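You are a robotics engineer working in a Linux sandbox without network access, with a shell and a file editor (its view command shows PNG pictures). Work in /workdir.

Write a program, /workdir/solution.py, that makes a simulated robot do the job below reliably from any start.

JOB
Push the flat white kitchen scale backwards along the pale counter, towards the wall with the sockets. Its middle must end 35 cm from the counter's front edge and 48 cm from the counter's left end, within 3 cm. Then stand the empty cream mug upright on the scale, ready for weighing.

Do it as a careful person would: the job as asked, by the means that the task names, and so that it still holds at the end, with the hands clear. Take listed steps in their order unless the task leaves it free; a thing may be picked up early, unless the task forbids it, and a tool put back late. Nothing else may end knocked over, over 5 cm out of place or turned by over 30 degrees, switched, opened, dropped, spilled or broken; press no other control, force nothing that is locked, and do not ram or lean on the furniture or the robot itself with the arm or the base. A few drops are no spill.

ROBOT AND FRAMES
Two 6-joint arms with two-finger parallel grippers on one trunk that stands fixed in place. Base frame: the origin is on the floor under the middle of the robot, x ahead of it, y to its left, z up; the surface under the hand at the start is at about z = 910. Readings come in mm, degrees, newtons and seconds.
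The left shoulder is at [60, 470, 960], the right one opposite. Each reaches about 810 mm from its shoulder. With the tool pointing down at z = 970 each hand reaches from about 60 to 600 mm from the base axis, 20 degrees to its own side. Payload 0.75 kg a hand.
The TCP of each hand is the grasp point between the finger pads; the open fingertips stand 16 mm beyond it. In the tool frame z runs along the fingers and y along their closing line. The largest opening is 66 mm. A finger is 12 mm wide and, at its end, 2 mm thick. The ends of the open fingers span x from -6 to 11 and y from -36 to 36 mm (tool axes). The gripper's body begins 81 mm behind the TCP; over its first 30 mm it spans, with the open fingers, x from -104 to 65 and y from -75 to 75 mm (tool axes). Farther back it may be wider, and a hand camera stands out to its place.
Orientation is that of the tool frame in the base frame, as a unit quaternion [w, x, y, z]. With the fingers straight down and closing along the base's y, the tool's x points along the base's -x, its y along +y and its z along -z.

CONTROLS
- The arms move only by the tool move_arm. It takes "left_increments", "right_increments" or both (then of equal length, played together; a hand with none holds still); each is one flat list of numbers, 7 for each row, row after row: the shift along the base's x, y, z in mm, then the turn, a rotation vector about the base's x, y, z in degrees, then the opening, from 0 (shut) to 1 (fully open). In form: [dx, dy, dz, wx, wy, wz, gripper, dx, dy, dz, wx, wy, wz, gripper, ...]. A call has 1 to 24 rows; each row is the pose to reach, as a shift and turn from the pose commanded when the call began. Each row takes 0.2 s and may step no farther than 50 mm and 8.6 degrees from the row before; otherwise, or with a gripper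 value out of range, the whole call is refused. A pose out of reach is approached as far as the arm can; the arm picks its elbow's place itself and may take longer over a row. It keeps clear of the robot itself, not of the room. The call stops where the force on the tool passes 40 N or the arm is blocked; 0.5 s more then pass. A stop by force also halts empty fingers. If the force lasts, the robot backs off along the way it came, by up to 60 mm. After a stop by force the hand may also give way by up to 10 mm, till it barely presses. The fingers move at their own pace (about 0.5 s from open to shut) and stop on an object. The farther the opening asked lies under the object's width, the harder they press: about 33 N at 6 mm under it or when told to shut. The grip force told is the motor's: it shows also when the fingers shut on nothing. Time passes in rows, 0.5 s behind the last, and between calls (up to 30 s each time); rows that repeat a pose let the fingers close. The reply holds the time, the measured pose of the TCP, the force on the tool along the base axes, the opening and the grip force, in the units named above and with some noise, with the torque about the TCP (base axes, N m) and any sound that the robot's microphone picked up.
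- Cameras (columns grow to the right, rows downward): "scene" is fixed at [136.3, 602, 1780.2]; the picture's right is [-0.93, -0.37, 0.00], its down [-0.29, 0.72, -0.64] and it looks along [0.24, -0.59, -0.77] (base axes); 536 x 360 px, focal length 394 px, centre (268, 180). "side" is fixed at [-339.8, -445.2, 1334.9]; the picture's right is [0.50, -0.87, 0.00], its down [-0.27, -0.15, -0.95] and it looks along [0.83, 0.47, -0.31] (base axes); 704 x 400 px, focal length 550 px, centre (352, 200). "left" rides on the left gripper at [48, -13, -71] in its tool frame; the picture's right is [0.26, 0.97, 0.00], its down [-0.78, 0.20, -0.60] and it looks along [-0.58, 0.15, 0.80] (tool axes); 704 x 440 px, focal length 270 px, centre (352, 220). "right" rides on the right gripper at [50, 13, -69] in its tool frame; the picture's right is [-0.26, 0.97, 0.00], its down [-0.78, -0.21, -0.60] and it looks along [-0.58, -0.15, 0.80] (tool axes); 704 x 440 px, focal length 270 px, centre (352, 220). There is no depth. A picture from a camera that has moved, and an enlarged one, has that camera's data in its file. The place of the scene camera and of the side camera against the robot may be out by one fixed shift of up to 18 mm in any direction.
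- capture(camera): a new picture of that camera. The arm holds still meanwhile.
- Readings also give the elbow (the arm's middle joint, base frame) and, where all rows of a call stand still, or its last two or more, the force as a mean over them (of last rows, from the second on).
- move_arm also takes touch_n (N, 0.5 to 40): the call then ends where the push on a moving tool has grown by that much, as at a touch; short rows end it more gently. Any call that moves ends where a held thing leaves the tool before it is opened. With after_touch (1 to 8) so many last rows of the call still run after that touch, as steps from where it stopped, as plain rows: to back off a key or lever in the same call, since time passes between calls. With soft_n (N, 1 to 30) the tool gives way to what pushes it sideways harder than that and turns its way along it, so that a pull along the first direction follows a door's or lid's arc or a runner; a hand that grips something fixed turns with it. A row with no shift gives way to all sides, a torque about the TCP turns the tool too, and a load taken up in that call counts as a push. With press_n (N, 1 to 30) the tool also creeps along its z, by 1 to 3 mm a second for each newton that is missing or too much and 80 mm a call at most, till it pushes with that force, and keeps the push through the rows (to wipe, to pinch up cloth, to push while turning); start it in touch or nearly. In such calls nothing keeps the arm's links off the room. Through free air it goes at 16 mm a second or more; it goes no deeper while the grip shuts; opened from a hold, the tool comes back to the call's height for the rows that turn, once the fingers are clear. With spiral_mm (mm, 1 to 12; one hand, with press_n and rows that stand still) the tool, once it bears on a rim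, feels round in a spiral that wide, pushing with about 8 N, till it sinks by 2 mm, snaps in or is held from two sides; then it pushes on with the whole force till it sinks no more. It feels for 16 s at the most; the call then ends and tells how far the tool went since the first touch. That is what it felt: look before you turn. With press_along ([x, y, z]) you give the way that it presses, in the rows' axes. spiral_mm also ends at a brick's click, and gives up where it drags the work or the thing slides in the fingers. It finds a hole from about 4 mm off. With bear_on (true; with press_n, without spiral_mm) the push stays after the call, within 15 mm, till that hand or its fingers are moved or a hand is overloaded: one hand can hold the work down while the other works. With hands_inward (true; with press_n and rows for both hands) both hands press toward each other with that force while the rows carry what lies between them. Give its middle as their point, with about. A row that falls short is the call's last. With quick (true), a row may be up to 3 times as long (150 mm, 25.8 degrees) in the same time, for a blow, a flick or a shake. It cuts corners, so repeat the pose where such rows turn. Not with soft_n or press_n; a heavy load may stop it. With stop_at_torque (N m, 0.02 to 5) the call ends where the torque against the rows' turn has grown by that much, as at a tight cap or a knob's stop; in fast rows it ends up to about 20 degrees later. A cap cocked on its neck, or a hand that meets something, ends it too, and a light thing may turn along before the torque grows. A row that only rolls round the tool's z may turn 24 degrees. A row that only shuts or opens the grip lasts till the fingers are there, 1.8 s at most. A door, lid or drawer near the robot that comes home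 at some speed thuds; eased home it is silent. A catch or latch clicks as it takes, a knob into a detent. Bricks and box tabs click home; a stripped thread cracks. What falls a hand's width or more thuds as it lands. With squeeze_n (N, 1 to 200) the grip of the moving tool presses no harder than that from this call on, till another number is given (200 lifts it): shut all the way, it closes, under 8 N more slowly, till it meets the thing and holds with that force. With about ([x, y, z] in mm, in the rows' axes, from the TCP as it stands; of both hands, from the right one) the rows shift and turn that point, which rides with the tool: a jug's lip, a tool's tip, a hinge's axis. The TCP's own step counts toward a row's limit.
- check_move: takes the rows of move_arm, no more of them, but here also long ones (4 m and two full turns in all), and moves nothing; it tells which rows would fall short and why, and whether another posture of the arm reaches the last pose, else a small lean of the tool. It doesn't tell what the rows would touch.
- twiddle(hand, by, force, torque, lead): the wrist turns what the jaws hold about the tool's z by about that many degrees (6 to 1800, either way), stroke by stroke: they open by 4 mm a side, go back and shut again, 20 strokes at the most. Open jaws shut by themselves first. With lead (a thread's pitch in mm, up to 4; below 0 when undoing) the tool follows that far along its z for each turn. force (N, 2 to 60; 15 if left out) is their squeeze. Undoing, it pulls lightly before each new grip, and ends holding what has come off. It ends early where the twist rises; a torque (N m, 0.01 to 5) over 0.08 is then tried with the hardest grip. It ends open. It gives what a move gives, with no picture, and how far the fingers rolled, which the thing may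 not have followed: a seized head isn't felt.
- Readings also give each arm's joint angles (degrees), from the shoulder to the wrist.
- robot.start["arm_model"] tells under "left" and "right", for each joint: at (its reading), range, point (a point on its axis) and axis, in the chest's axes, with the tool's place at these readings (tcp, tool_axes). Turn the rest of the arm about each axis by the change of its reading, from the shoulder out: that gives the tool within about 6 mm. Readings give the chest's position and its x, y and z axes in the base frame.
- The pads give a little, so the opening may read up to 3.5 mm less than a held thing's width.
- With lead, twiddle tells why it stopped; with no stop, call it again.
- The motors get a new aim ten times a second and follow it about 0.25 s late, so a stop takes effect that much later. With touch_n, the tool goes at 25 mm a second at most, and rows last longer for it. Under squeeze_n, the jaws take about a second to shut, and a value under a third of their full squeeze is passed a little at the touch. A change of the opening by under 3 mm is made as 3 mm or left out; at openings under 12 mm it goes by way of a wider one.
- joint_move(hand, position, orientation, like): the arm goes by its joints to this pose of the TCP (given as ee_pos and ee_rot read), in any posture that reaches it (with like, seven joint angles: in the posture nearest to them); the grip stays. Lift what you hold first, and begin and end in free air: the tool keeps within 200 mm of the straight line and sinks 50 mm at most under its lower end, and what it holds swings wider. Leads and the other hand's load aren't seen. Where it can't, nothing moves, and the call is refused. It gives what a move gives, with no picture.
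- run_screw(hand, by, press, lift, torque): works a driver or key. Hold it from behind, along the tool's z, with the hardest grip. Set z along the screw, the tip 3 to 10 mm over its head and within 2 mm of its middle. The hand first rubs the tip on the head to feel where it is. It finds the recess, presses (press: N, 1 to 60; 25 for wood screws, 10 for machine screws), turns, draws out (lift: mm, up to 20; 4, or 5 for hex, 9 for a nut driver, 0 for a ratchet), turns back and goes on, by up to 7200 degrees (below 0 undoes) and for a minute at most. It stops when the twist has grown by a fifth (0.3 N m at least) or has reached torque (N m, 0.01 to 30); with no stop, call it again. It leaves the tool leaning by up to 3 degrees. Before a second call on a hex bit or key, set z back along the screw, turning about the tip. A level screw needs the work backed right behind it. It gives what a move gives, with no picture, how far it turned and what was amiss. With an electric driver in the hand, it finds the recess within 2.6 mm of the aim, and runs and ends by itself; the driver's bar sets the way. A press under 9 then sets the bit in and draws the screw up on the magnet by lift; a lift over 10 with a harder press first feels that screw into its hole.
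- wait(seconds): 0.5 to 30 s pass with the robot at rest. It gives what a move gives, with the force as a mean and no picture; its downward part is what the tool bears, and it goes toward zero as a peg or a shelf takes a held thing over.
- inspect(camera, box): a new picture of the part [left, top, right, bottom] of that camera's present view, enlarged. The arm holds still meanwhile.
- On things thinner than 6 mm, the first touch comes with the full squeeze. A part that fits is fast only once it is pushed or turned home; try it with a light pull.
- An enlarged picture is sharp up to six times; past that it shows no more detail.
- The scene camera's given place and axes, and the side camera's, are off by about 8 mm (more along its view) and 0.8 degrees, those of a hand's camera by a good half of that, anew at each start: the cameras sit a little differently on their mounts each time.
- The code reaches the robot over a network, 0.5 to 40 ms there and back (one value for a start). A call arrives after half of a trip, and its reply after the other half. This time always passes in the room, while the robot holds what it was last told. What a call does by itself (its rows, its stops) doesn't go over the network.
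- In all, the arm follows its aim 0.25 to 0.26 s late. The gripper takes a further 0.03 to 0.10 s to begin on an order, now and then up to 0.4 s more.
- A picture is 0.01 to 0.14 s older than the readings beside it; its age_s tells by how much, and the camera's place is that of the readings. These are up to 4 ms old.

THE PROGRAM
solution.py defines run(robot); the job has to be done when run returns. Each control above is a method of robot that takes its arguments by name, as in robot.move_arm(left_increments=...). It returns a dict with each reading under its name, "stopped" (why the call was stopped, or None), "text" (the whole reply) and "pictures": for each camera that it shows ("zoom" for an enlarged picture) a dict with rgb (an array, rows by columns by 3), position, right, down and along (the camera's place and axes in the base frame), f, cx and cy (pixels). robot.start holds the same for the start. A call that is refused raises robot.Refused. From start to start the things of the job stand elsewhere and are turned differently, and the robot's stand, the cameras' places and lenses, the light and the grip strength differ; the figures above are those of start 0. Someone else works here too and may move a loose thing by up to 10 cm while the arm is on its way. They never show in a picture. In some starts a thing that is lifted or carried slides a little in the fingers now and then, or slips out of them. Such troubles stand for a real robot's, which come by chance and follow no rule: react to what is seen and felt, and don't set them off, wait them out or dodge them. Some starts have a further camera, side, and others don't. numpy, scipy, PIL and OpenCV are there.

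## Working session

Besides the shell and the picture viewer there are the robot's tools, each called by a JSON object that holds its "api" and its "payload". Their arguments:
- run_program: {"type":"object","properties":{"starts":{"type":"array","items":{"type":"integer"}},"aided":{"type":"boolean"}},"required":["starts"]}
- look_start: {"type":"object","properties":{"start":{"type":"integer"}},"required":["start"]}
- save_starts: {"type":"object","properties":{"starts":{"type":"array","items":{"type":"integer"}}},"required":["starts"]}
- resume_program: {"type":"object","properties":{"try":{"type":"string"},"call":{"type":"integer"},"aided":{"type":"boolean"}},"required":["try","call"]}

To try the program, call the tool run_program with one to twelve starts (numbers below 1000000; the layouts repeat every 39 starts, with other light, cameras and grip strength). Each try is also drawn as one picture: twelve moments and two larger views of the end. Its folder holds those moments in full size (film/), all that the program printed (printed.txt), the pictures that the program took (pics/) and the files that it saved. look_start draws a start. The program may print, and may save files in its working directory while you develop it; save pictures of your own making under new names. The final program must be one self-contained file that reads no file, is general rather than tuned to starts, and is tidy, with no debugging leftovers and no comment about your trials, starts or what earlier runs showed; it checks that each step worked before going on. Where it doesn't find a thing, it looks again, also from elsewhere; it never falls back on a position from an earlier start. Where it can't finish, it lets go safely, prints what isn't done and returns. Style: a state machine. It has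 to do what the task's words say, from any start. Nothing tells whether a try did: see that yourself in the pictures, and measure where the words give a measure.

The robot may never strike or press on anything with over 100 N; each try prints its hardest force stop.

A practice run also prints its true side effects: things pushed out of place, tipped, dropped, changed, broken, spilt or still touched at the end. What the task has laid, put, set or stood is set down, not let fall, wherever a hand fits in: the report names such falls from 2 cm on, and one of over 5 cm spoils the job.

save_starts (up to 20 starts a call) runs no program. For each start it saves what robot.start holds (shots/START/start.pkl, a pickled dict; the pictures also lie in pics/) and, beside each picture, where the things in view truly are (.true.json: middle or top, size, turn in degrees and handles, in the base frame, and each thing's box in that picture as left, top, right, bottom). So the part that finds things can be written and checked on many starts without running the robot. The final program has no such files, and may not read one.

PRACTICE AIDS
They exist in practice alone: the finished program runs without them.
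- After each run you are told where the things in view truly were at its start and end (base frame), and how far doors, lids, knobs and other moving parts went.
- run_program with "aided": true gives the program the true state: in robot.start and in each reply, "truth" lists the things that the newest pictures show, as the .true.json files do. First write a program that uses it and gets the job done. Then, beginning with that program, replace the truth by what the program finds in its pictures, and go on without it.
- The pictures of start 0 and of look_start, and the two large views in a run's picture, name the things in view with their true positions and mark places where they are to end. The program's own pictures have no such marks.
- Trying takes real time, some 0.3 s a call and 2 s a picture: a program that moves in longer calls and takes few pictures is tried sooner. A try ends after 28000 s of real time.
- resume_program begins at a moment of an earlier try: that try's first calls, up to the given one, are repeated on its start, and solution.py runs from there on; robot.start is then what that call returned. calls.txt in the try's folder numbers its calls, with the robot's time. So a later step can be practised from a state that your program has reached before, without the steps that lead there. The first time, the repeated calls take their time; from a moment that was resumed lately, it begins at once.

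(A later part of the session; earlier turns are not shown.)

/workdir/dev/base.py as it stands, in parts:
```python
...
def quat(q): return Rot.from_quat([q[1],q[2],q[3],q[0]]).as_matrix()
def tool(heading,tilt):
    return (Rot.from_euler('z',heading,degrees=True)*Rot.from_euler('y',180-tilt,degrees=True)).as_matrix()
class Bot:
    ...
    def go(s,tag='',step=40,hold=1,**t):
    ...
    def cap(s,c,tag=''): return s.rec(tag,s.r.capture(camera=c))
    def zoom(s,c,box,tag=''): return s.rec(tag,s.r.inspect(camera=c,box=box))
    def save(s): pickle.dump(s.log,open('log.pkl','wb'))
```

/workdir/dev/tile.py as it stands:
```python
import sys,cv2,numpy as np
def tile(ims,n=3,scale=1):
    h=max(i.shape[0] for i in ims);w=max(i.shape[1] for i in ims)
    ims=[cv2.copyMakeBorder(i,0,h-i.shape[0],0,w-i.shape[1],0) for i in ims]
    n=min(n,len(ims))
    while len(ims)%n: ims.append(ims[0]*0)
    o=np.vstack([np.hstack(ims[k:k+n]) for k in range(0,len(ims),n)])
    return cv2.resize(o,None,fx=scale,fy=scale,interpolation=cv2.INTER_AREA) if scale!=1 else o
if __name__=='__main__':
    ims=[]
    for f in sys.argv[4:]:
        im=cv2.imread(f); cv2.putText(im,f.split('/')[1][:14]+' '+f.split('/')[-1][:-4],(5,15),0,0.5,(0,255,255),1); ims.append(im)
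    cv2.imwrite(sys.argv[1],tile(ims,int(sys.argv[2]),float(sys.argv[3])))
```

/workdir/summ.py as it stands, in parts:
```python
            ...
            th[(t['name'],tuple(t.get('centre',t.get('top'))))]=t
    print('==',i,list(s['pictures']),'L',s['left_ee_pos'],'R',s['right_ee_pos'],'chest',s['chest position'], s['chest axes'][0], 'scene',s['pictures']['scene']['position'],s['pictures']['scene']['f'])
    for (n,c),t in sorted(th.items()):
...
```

View /workdir/v/a.png

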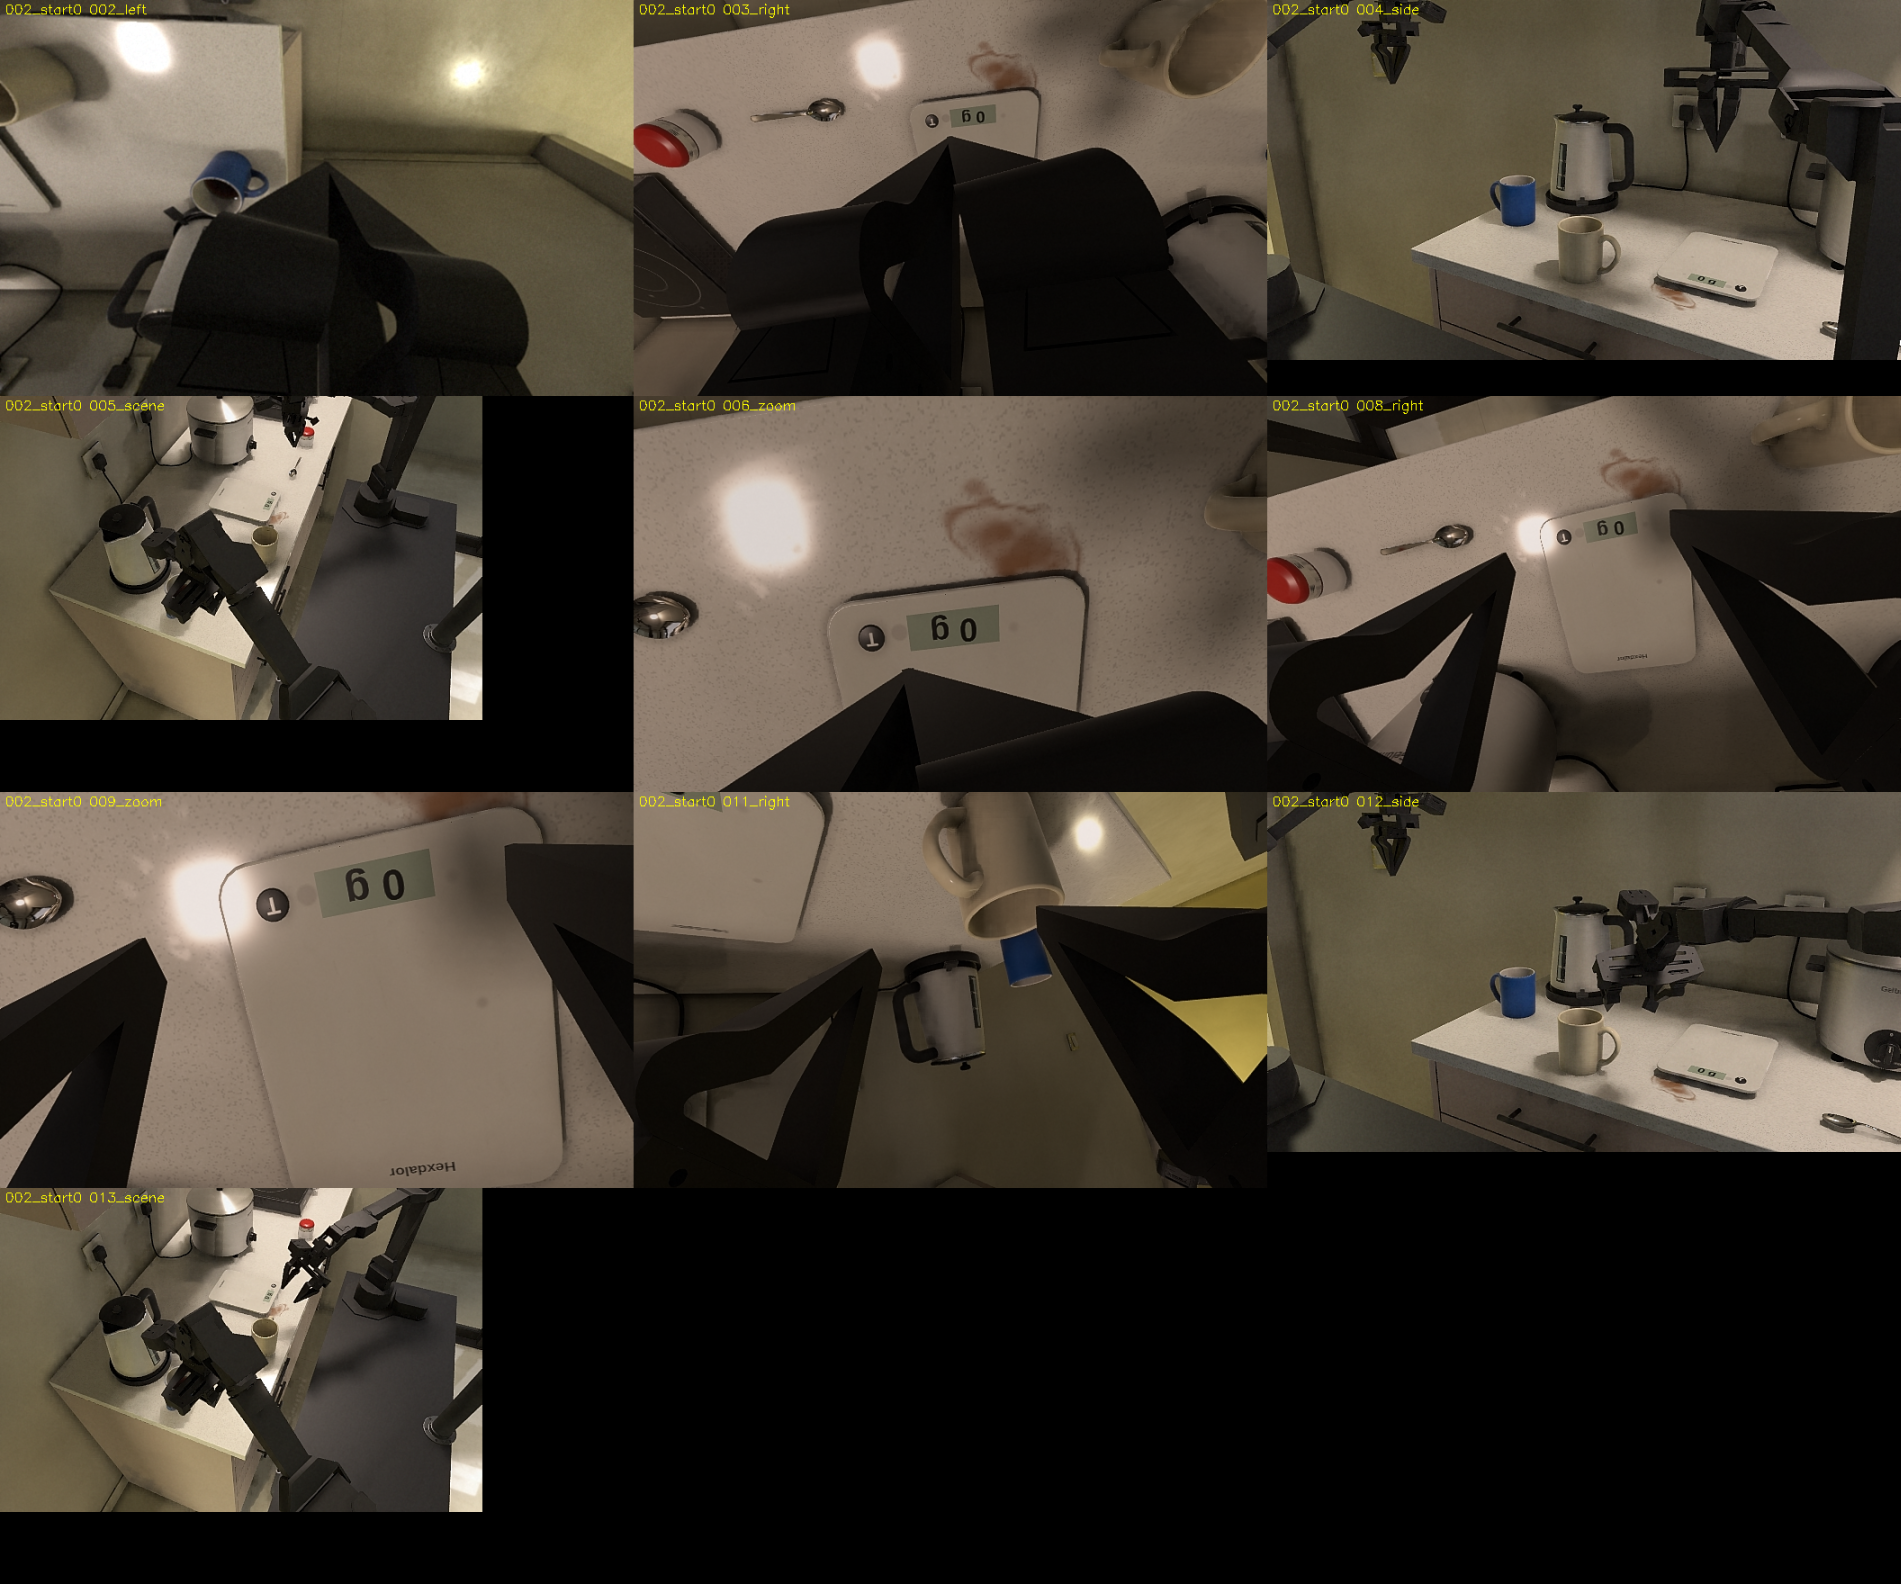

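```bash
cd /workdir; cat > dev/m1.py <<'E'
import pickle,numpy as np,cv2,sys
sys.path.insert(0,'dev')
from tile import tile
log=dict(pickle.load(open('runs/002_start0/log.pkl','rb')))
def proj(p,P):
    d=P-p['position']; z=d@p['along']
    return np.stack([p['cx']+p['f']*(d@p['right'])/z,p['cy']+p['f']*(d@p['down'])/z],-1)
def rect(p,z,x0,x1,y0,y1,s):
    X,Y=np.meshgrid(np.arange(x1,x0,-1/s),np.arange(y1,y0,-1/s),indexing='ij')
    uv=proj(p,np.stack([X,Y,X*0+z],-1)).astype(np.float32)
    return cv2.remap(p['rgb'],uv[...,0],uv[...,1],cv2.INTER_CUBIC)[...,::-1].copy()
ims=[]
for tag,c in [('rz2','zoom'),('start','right'),('rz','zoom')]:
    im=rect(log[tag]['pictures'][c],928,344,624,-373,-133,2.5)
    cv2.rectangle(im,(int(35*2.5),int(30*2.5)),(int(205*2.5),int(250*2.5)),(0,0,255),1)
    cv2.circle(im,(int((120+55)*2.5),int((140+86)*2.5)),4,(0,0,255),1)
    ims.append(cv2.convertScaleAbs(im,alpha=1.5))
cv2.imwrite('v/a.png',tile(ims,3))
print(log['r1']['truth'][:2]); print(log['rz2'].keys())
E
python3 dev/m1.py
```

```text
[{'name': 'kitchen scale', 'centre': [484.0, -253.0, 919.0], 'size': [170.0, 220.0, 18.0], 'yaw': -90.0, 'tilt': 0, 'foot_top_z': [910.0, 928.0]}, {'name': 'tea counter worktop', 'top': [579.0, -450.0, 910.0], 'size': [1492.0, 596.0], 'yaw': -90.0}]
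dict_keys(['stopped', 'text', '2.20 times; it has an f, cx and cy of its own', 'truth', 'pictures'])
```

View /workdir/v/a.png

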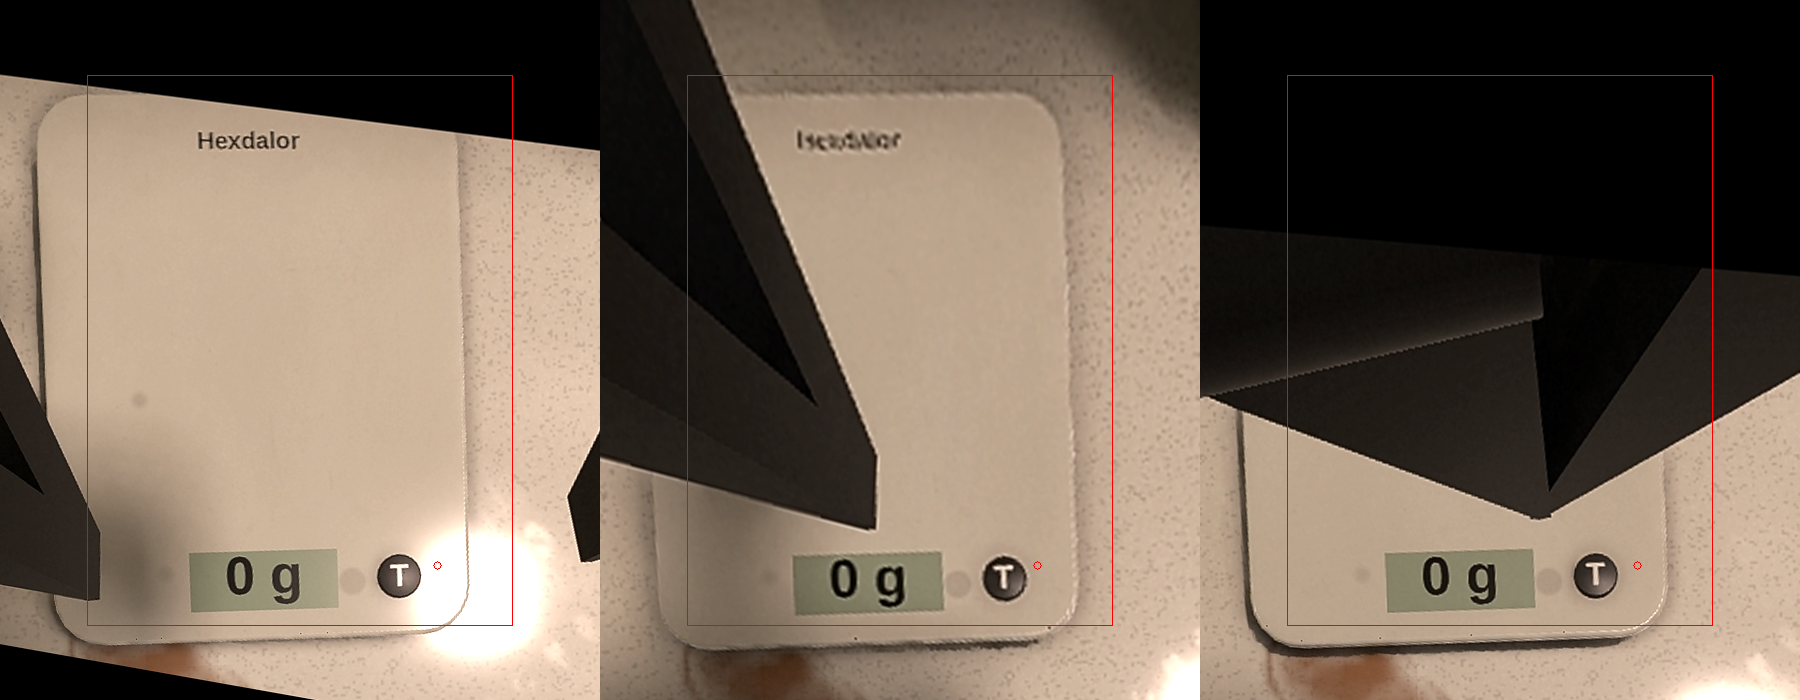

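```bash
cd /workdir; cat dev/base.py > solution.py; cat >> solution.py <<'E'
def proj(p,P):
    d=np.array(P)-p['position']; z=d@p['along']
    return np.array([p['cx']+p['f']*(d@p['right'])/z,p['cy']+p['f']*(d@p['down'])/z])
def run(robot):
    b=Bot(robot)
    side=robot.start['pictures']['side']
    try:
        P=np.array([330,-200,1130.])
        v=P-side['position']; az=np.degrees(np.arctan2(v[1],v[0])); print(az)
        for tag,h,t in(('a',az,-0),('b',az+90,0),('c',az+180,0)):
            for k in range(2): b.go(tag,right=(P,tool(h,t),1),hold=2)
            u=proj(side,P+[0,0,90])
            b.zoom('side',[int(u[0]-130),max(0,int(u[1]-110)),int(u[0]+130),int(u[1]+110)],tag+'z')
        u=proj(side,[342,-75,957]); b.zoom('side',[int(u[0]-70),int(u[1]-50),int(u[0]+70),int(u[1]+50)],'mug')
        u=proj(side,[400,-253,920]); b.zoom('side',[int(u[0]-70),int(u[1]-40),int(u[0]+70),int(u[1]+40)],'scale')
        for k in range(2): b.go('m',right=([330,-50,1100],tool(0,0),1),hold=2)
        b.cap('right','m')
        for k in range(2): b.go('n',right=([330,-253,1000],tool(0,30),1),hold=2)
        for k in range(2): b.go('n',right=([330,-253,950],tool(0,30),1),hold=2)
        b.cap('right','n')
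    finally: b.save()
E
```

```text
(no output)
```

{"api": "run_program", "payload": {"starts": [0], "aided": true}}

```text
start 0: the program ran to its end; ended at 17 s after 19 calls; force stops 0; side effects: none; picture: runs/003_start0/film.png
truly, at the start (base frame, mm): kitchen scale middle [484.0, -253.0, 919.0], turned -90.0 degrees; tea counter worktop top [579.0, -450.0, 910.0], turned -90.0 degrees; mug middle [342.0, -63.0, 957.0], turned -89.0 degrees; kitchen scale tare button middle [398.0, -308.0, 929.0], slid to -0.0 (shut 0.0, open 2.0); teaspoon middle [370.0, -500.0, 917.0], turned 90.0 degrees; electric cooking pot heat dial middle [553.0, -510.0, 962.0], turned to 210.0 degrees (shut 210.0, open 0.0); mug middle [491.0, 218.0, 957.0], turned 90.0 degrees; electric cooking pot lid middle [683.0, -510.0, 1125.0], turned -90.0 degrees; dial middle [380.0, -670.0, 958.0], turned to 0.0 degrees (shut 0.0, open 355.0); kitchen timer middle [380.0, -670.0, 927.0], turned -90.0 degrees; electric cooking pot middle [683.0, -510.0, 1005.0], turned -90.0 degrees; kettle lid middle [670.0, 135.0, 1125.0], turned to -0.0 degrees (shut 0.0, open 82.0)
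truly, at the end (base frame, mm): kitchen scale middle [484.0, -253.0, 919.0], turned -90.0 degrees; tea counter worktop top [579.0, -450.0, 910.0], turned -90.0 degrees; mug middle [342.0, -63.0, 957.0], turned -89.0 degrees; kitchen scale tare button middle [398.0, -308.0, 929.0], slid to -0.0 (shut 0.0, open 2.0); mug middle [491.0, 218.0, 957.0], turned 90.0 degrees; teaspoon middle [370.0, -500.0, 917.0], turned 90.0 degrees; kettle switch middle [573.0, 83.0, 948.0], turned to 0.0 degrees (shut 0.0, open 14.0); top tea counter drawer middle [516.0, -12.0, 787.0], slid to 0.0 (shut 0.0, open 475.0); kettle lid middle [670.0, 135.0, 1125.0], turned to -0.0 degrees (shut 0.0, open 82.0); electric cooking pot heat dial middle [553.0, -510.0, 962.0], turned to 210.0 degrees (shut 210.0, open 0.0)
truly, parts that move: kitchen scale tare button slides from 0 (shut) to 2 (open) mm: -0 at the start, -0 to -0 on the way, -0 at the end; electric cooking pot heat dial turns from 210 (shut) to 0 (open) degrees: 210 at the start, 210 to 210 on the way, 210 at the end; dial turns from 0 (shut) to 355 (open) degrees: 0 at the start, 0 to 0 on the way, 0 at the end; kettle lid turns from 0 (shut) to 82 (open) degrees: -0 at the start, -0 to -0 on the way, -0 at the end; kettle switch turns from 0 (shut) to 14 (open) degrees: 0 at the start, 0 to 0 on the way, 0 at the end; top tea counter drawer slides from 0 (shut) to 475 (open) mm: 0 at the start, 0 to 0 on the way, 0 at the end
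20.106638902560864
a right t 1.8 err [-0.3 -3.2  0. ] [ 0.1  0.1 -0.5] F [-10.6, -11.3, -10.9] w 66.0 None []
a right t 2.9 err [-1.2  0.3 -0.1] [-0.2 -0.2  0.4] F [-10.6, -12.0, -10.8] w 66.0 None []
b right t 6.4 err [0.4 2.7 0.8] [-0.   1.4 -0.2] F [-12.5, -11.0, -11.8] w 66.0 None []
b right t 7.6 err [ 3.4  2.4 -6.5] [-0.5  0.9  0.1] F [11.3, 10.6, 10.2] w 66.0 None []
c right t 11.1 err [-0.7 -0.3 -2.5] [0.  2.5 0.1] F [-1.3, 0.8, -8.4] w 66.0 None []
c right t 12.2 err [0.9 0.6 0.5] [-0.1  0.5  0. ] F [9.9, 8.3, 5.4] w 66.0 None []
m right t 13.7 err [  -4.7 -131.8   34.3] [   0.7    1.3 -137.7] F [-10.2, -11.7, -9.8] w 66.0 None []
m right t 14.4 err [  -5.2 -130.3   34.2] [   0.7    1.3 -137.4] F [-10.0, -12.4, -10.8] w 66.0 None []
n right t 15.2 err [ -5.7  73.5 134.2] [  36.6   15.3 -133.3] F [-2.4, -4.4, -1.5] w 66.0 None []
n right t 15.9 err [ -5.7  74.7 134.4] [  36.4   15.  -133.1] F [-10.6, -12.5, -12.4] w 66.0 None []
n right t 16.6 err [ -6.5  75.2 184.2] [  36.4   15.1 -133. ] F [-1.6, -3.9, -0.4] w 66.0 None []
n right t 17.3 err [ -6.5  76.1 183.2] [  36.6   14.9 -132.6] F [4.7, 5.6, 8.4] w 66.0 None []
```

```bash
cd /workdir; cat > dev/m2.py <<'E'
import pickle,numpy as np,cv2,sys
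sys.path.insert(0,'dev')
from tile import tile
from base import quat
L=pickle.load(open('runs/003_start0/log.pkl','rb')); log=dict(L)
def proj(p,P):
    d=P-p['position']; z=d@p['along']
    return np.stack([p['cx']+p['f']*(d@p['right'])/z,p['cy']+p['f']*(d@p['down'])/z],-1)
def rect(p,O,A,B,a0,a1,b0,b1,s,g=0.5):
    a,b=np.meshgrid(np.arange(a0,a1,1/s),np.arange(b0,b1,1/s))
    uv=proj(p,O+a[...,None]*A+b[...,None]*B).astype(np.float32)
    im=cv2.remap(p['rgb'],uv[...,0],uv[...,1],cv2.INTER_CUBIC)[...,::-1]
    im=(255*(im/255)**g).astype(np.uint8).copy()
    for x in range(a0,a1,20):
        for y in range(b0,b1,20): cv2.circle(im,(int((x-a0)*s),int((y-b0)*s)),1,(0,0,255),-1)
        if x%40==0: cv2.putText(im,str(x),(int((x-a0)*s)-10,12),0,0.4,(0,255,255))
    for y in range(b0,b1,20): cv2.putText(im,str(y),(0,int((y-b0)*s)+4),0,0.4,(0,255,255))
    return im
ims=[]
for t,ax in(('a',1),('b',0)):
    r=log[t]; R=quat(r['right_ee_rot']); O=np.array(r['right_ee_pos'])
    ims.append(rect(log[t+'z']['pictures']['zoom'],O,R[:,ax],R[:,2],-140,140,-240,40,2.2))
p=log['mug']['pictures']['zoom']
ims.append(rect(p,np.array([342,-63,910.]),np.array([0,-1,0]),np.array([0,0,-1]),-80,100,-120,40,3.4,1))
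cv2.imwrite('v/a.png',np.vstack([tile(ims,3),cv2.copyMakeBorder(log['scale']['pictures']['zoom']['rgb'][...,::-1],0,0,0,tile(ims,3).shape[1]-704,0)]))
E
python3 dev/m2.py
```

```text
(no output)
```

View /workdir/v/a.png

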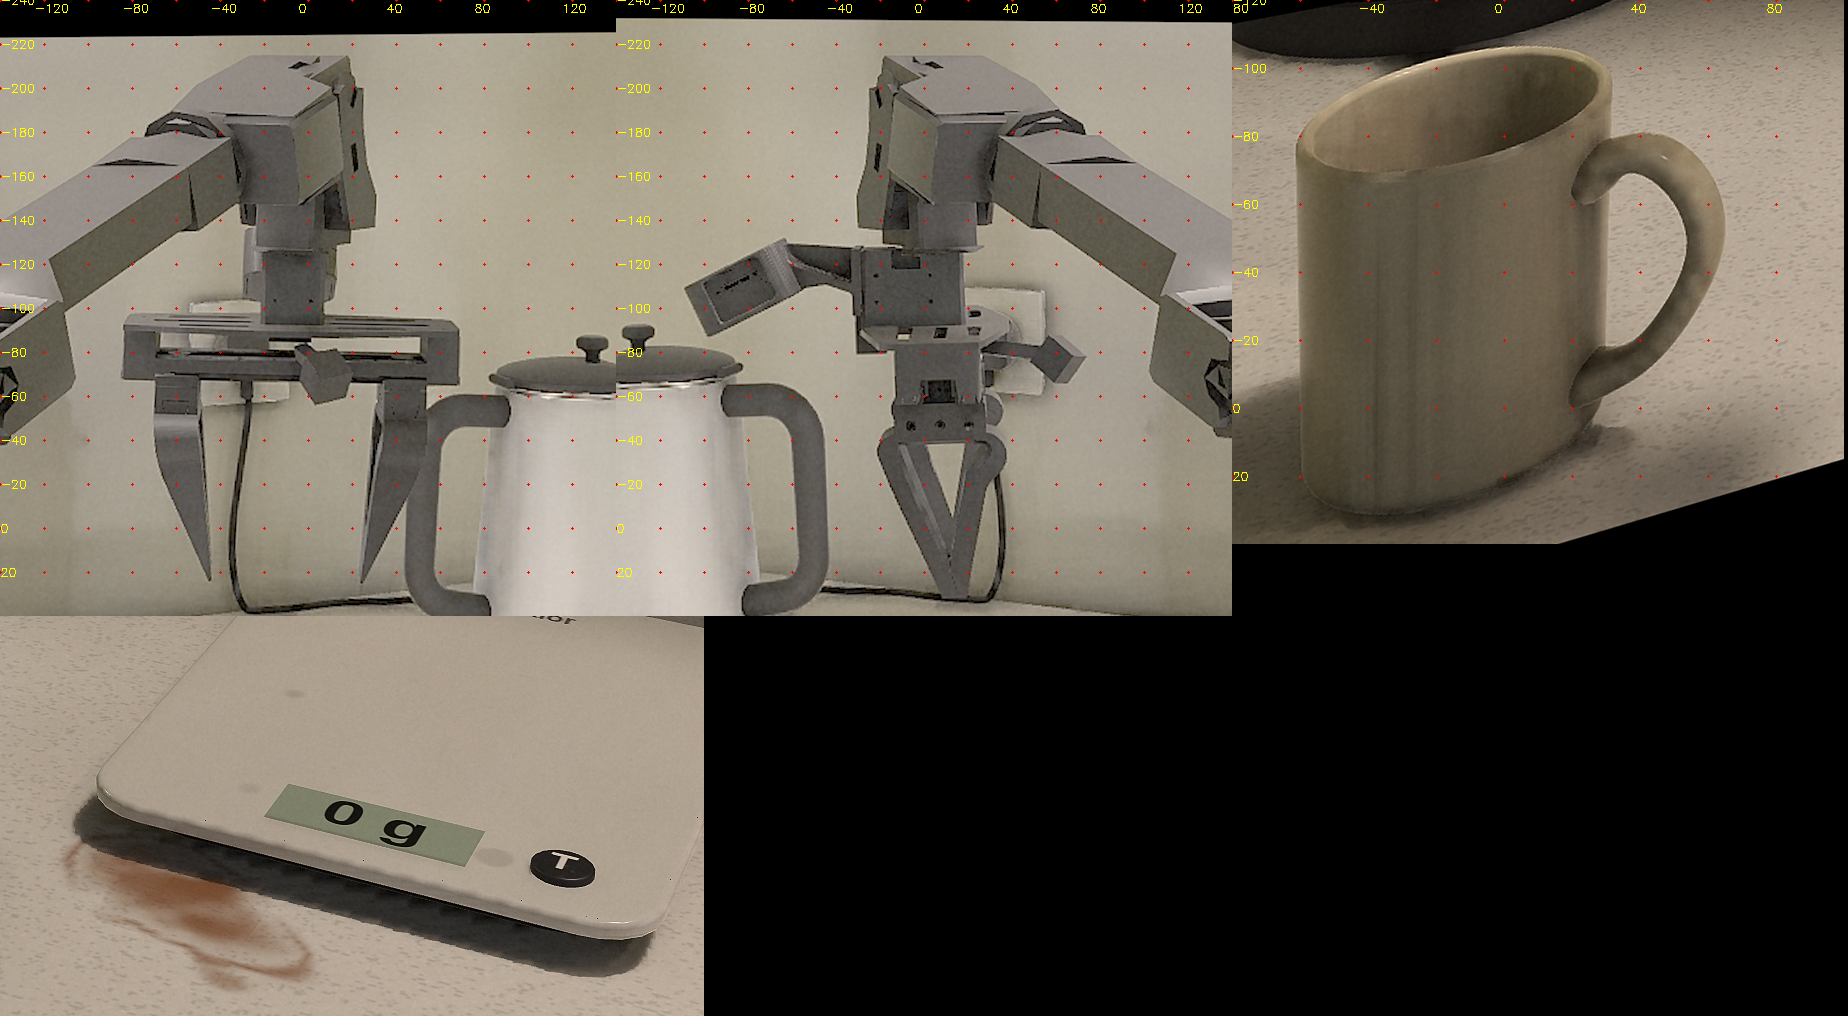

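```bash
cd /workdir; cat > dev/m3.py <<'E'
import pickle,numpy as np,cv2,sys
sys.path.insert(0,'dev')
from tile import tile
from base import quat
np.set_printoptions(precision=1,suppress=True,linewidth=200)
res=[];ims=[]
for i in range(20):
    s=pickle.load(open(f'shots/{i}/start.pkl','rb'))
    for h in('right','left'):
        p=s['pictures'][h]; im=p['rgb']
        if h=='left': im=im[:,::-1]
        g=cv2.GaussianBlur(im.astype(np.float32).mean(2),(0,0),0.7)
        if h=='right' and i in(1,3,4,5,7,8): ims.append(cv2.resize((255*(im[100:300,180:540,::-1]/255)**0.5).astype(np.uint8),None,fx=1.8,fy=1.8))
        out=[]
        for box,seed in(((200,140,330,260),(225,245)),((400,90,530,210),(500,180))):
            w=g[box[1]:box[3],box[0]:box[2]]
            t=(np.percentile(w,8)+np.percentile(w,75))/2*0.8
            m=(w<t).astype(np.uint8); m=cv2.morphologyEx(m,cv2.MORPH_OPEN,np.ones((3,3)))
            c=max(cv2.findContours(m,cv2.RETR_EXTERNAL,cv2.CHAIN_APPROX_NONE)[0],key=cv2.contourArea)
            a=cv2.approxPolyDP(c,2,True)[:,0]+box[:2]
            a=[tuple(int(v) for v in q) for q in a if box[0]+1<q[0]<box[2]-2 and box[1]+1<q[1]<box[3]-2]
            out.append(sorted(a,key=lambda q:q[1]))
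        if all(len(o)==2 for o in out): res.append(np.array(out).ravel())
res=np.array(res); print(len(res)); print(res.mean(0),res.std(0))
C=np.array([48.2,13.1,-70.2]); al=np.array([-.577,-.153,.802]); ri=np.array([-.256,.967,0]); dn=np.cross(al,ri)
for u,v in res.mean(0).reshape(4,2):
    d=al+ri*(u+.5-352)/270.2+dn*(v+.5-220)/270.2
    print(C+d*(16-C[2])/d[2])
cv2.imwrite('v/a.png',tile(ims,3))
E
python3 dev/m3.py
```

```text
9
[252.2 193.1 263.2 212.7 437.1 147.  438.8 173.7] [9.4 4.4 8.3 5.6 5.6 5.1 5.3 5.2]
[  7.4 -35.8  16. ]
[ -1.8 -35.8  16. ]
[ 7.9 31.8 16. ]
[-2.2 31.6 16. ]
```

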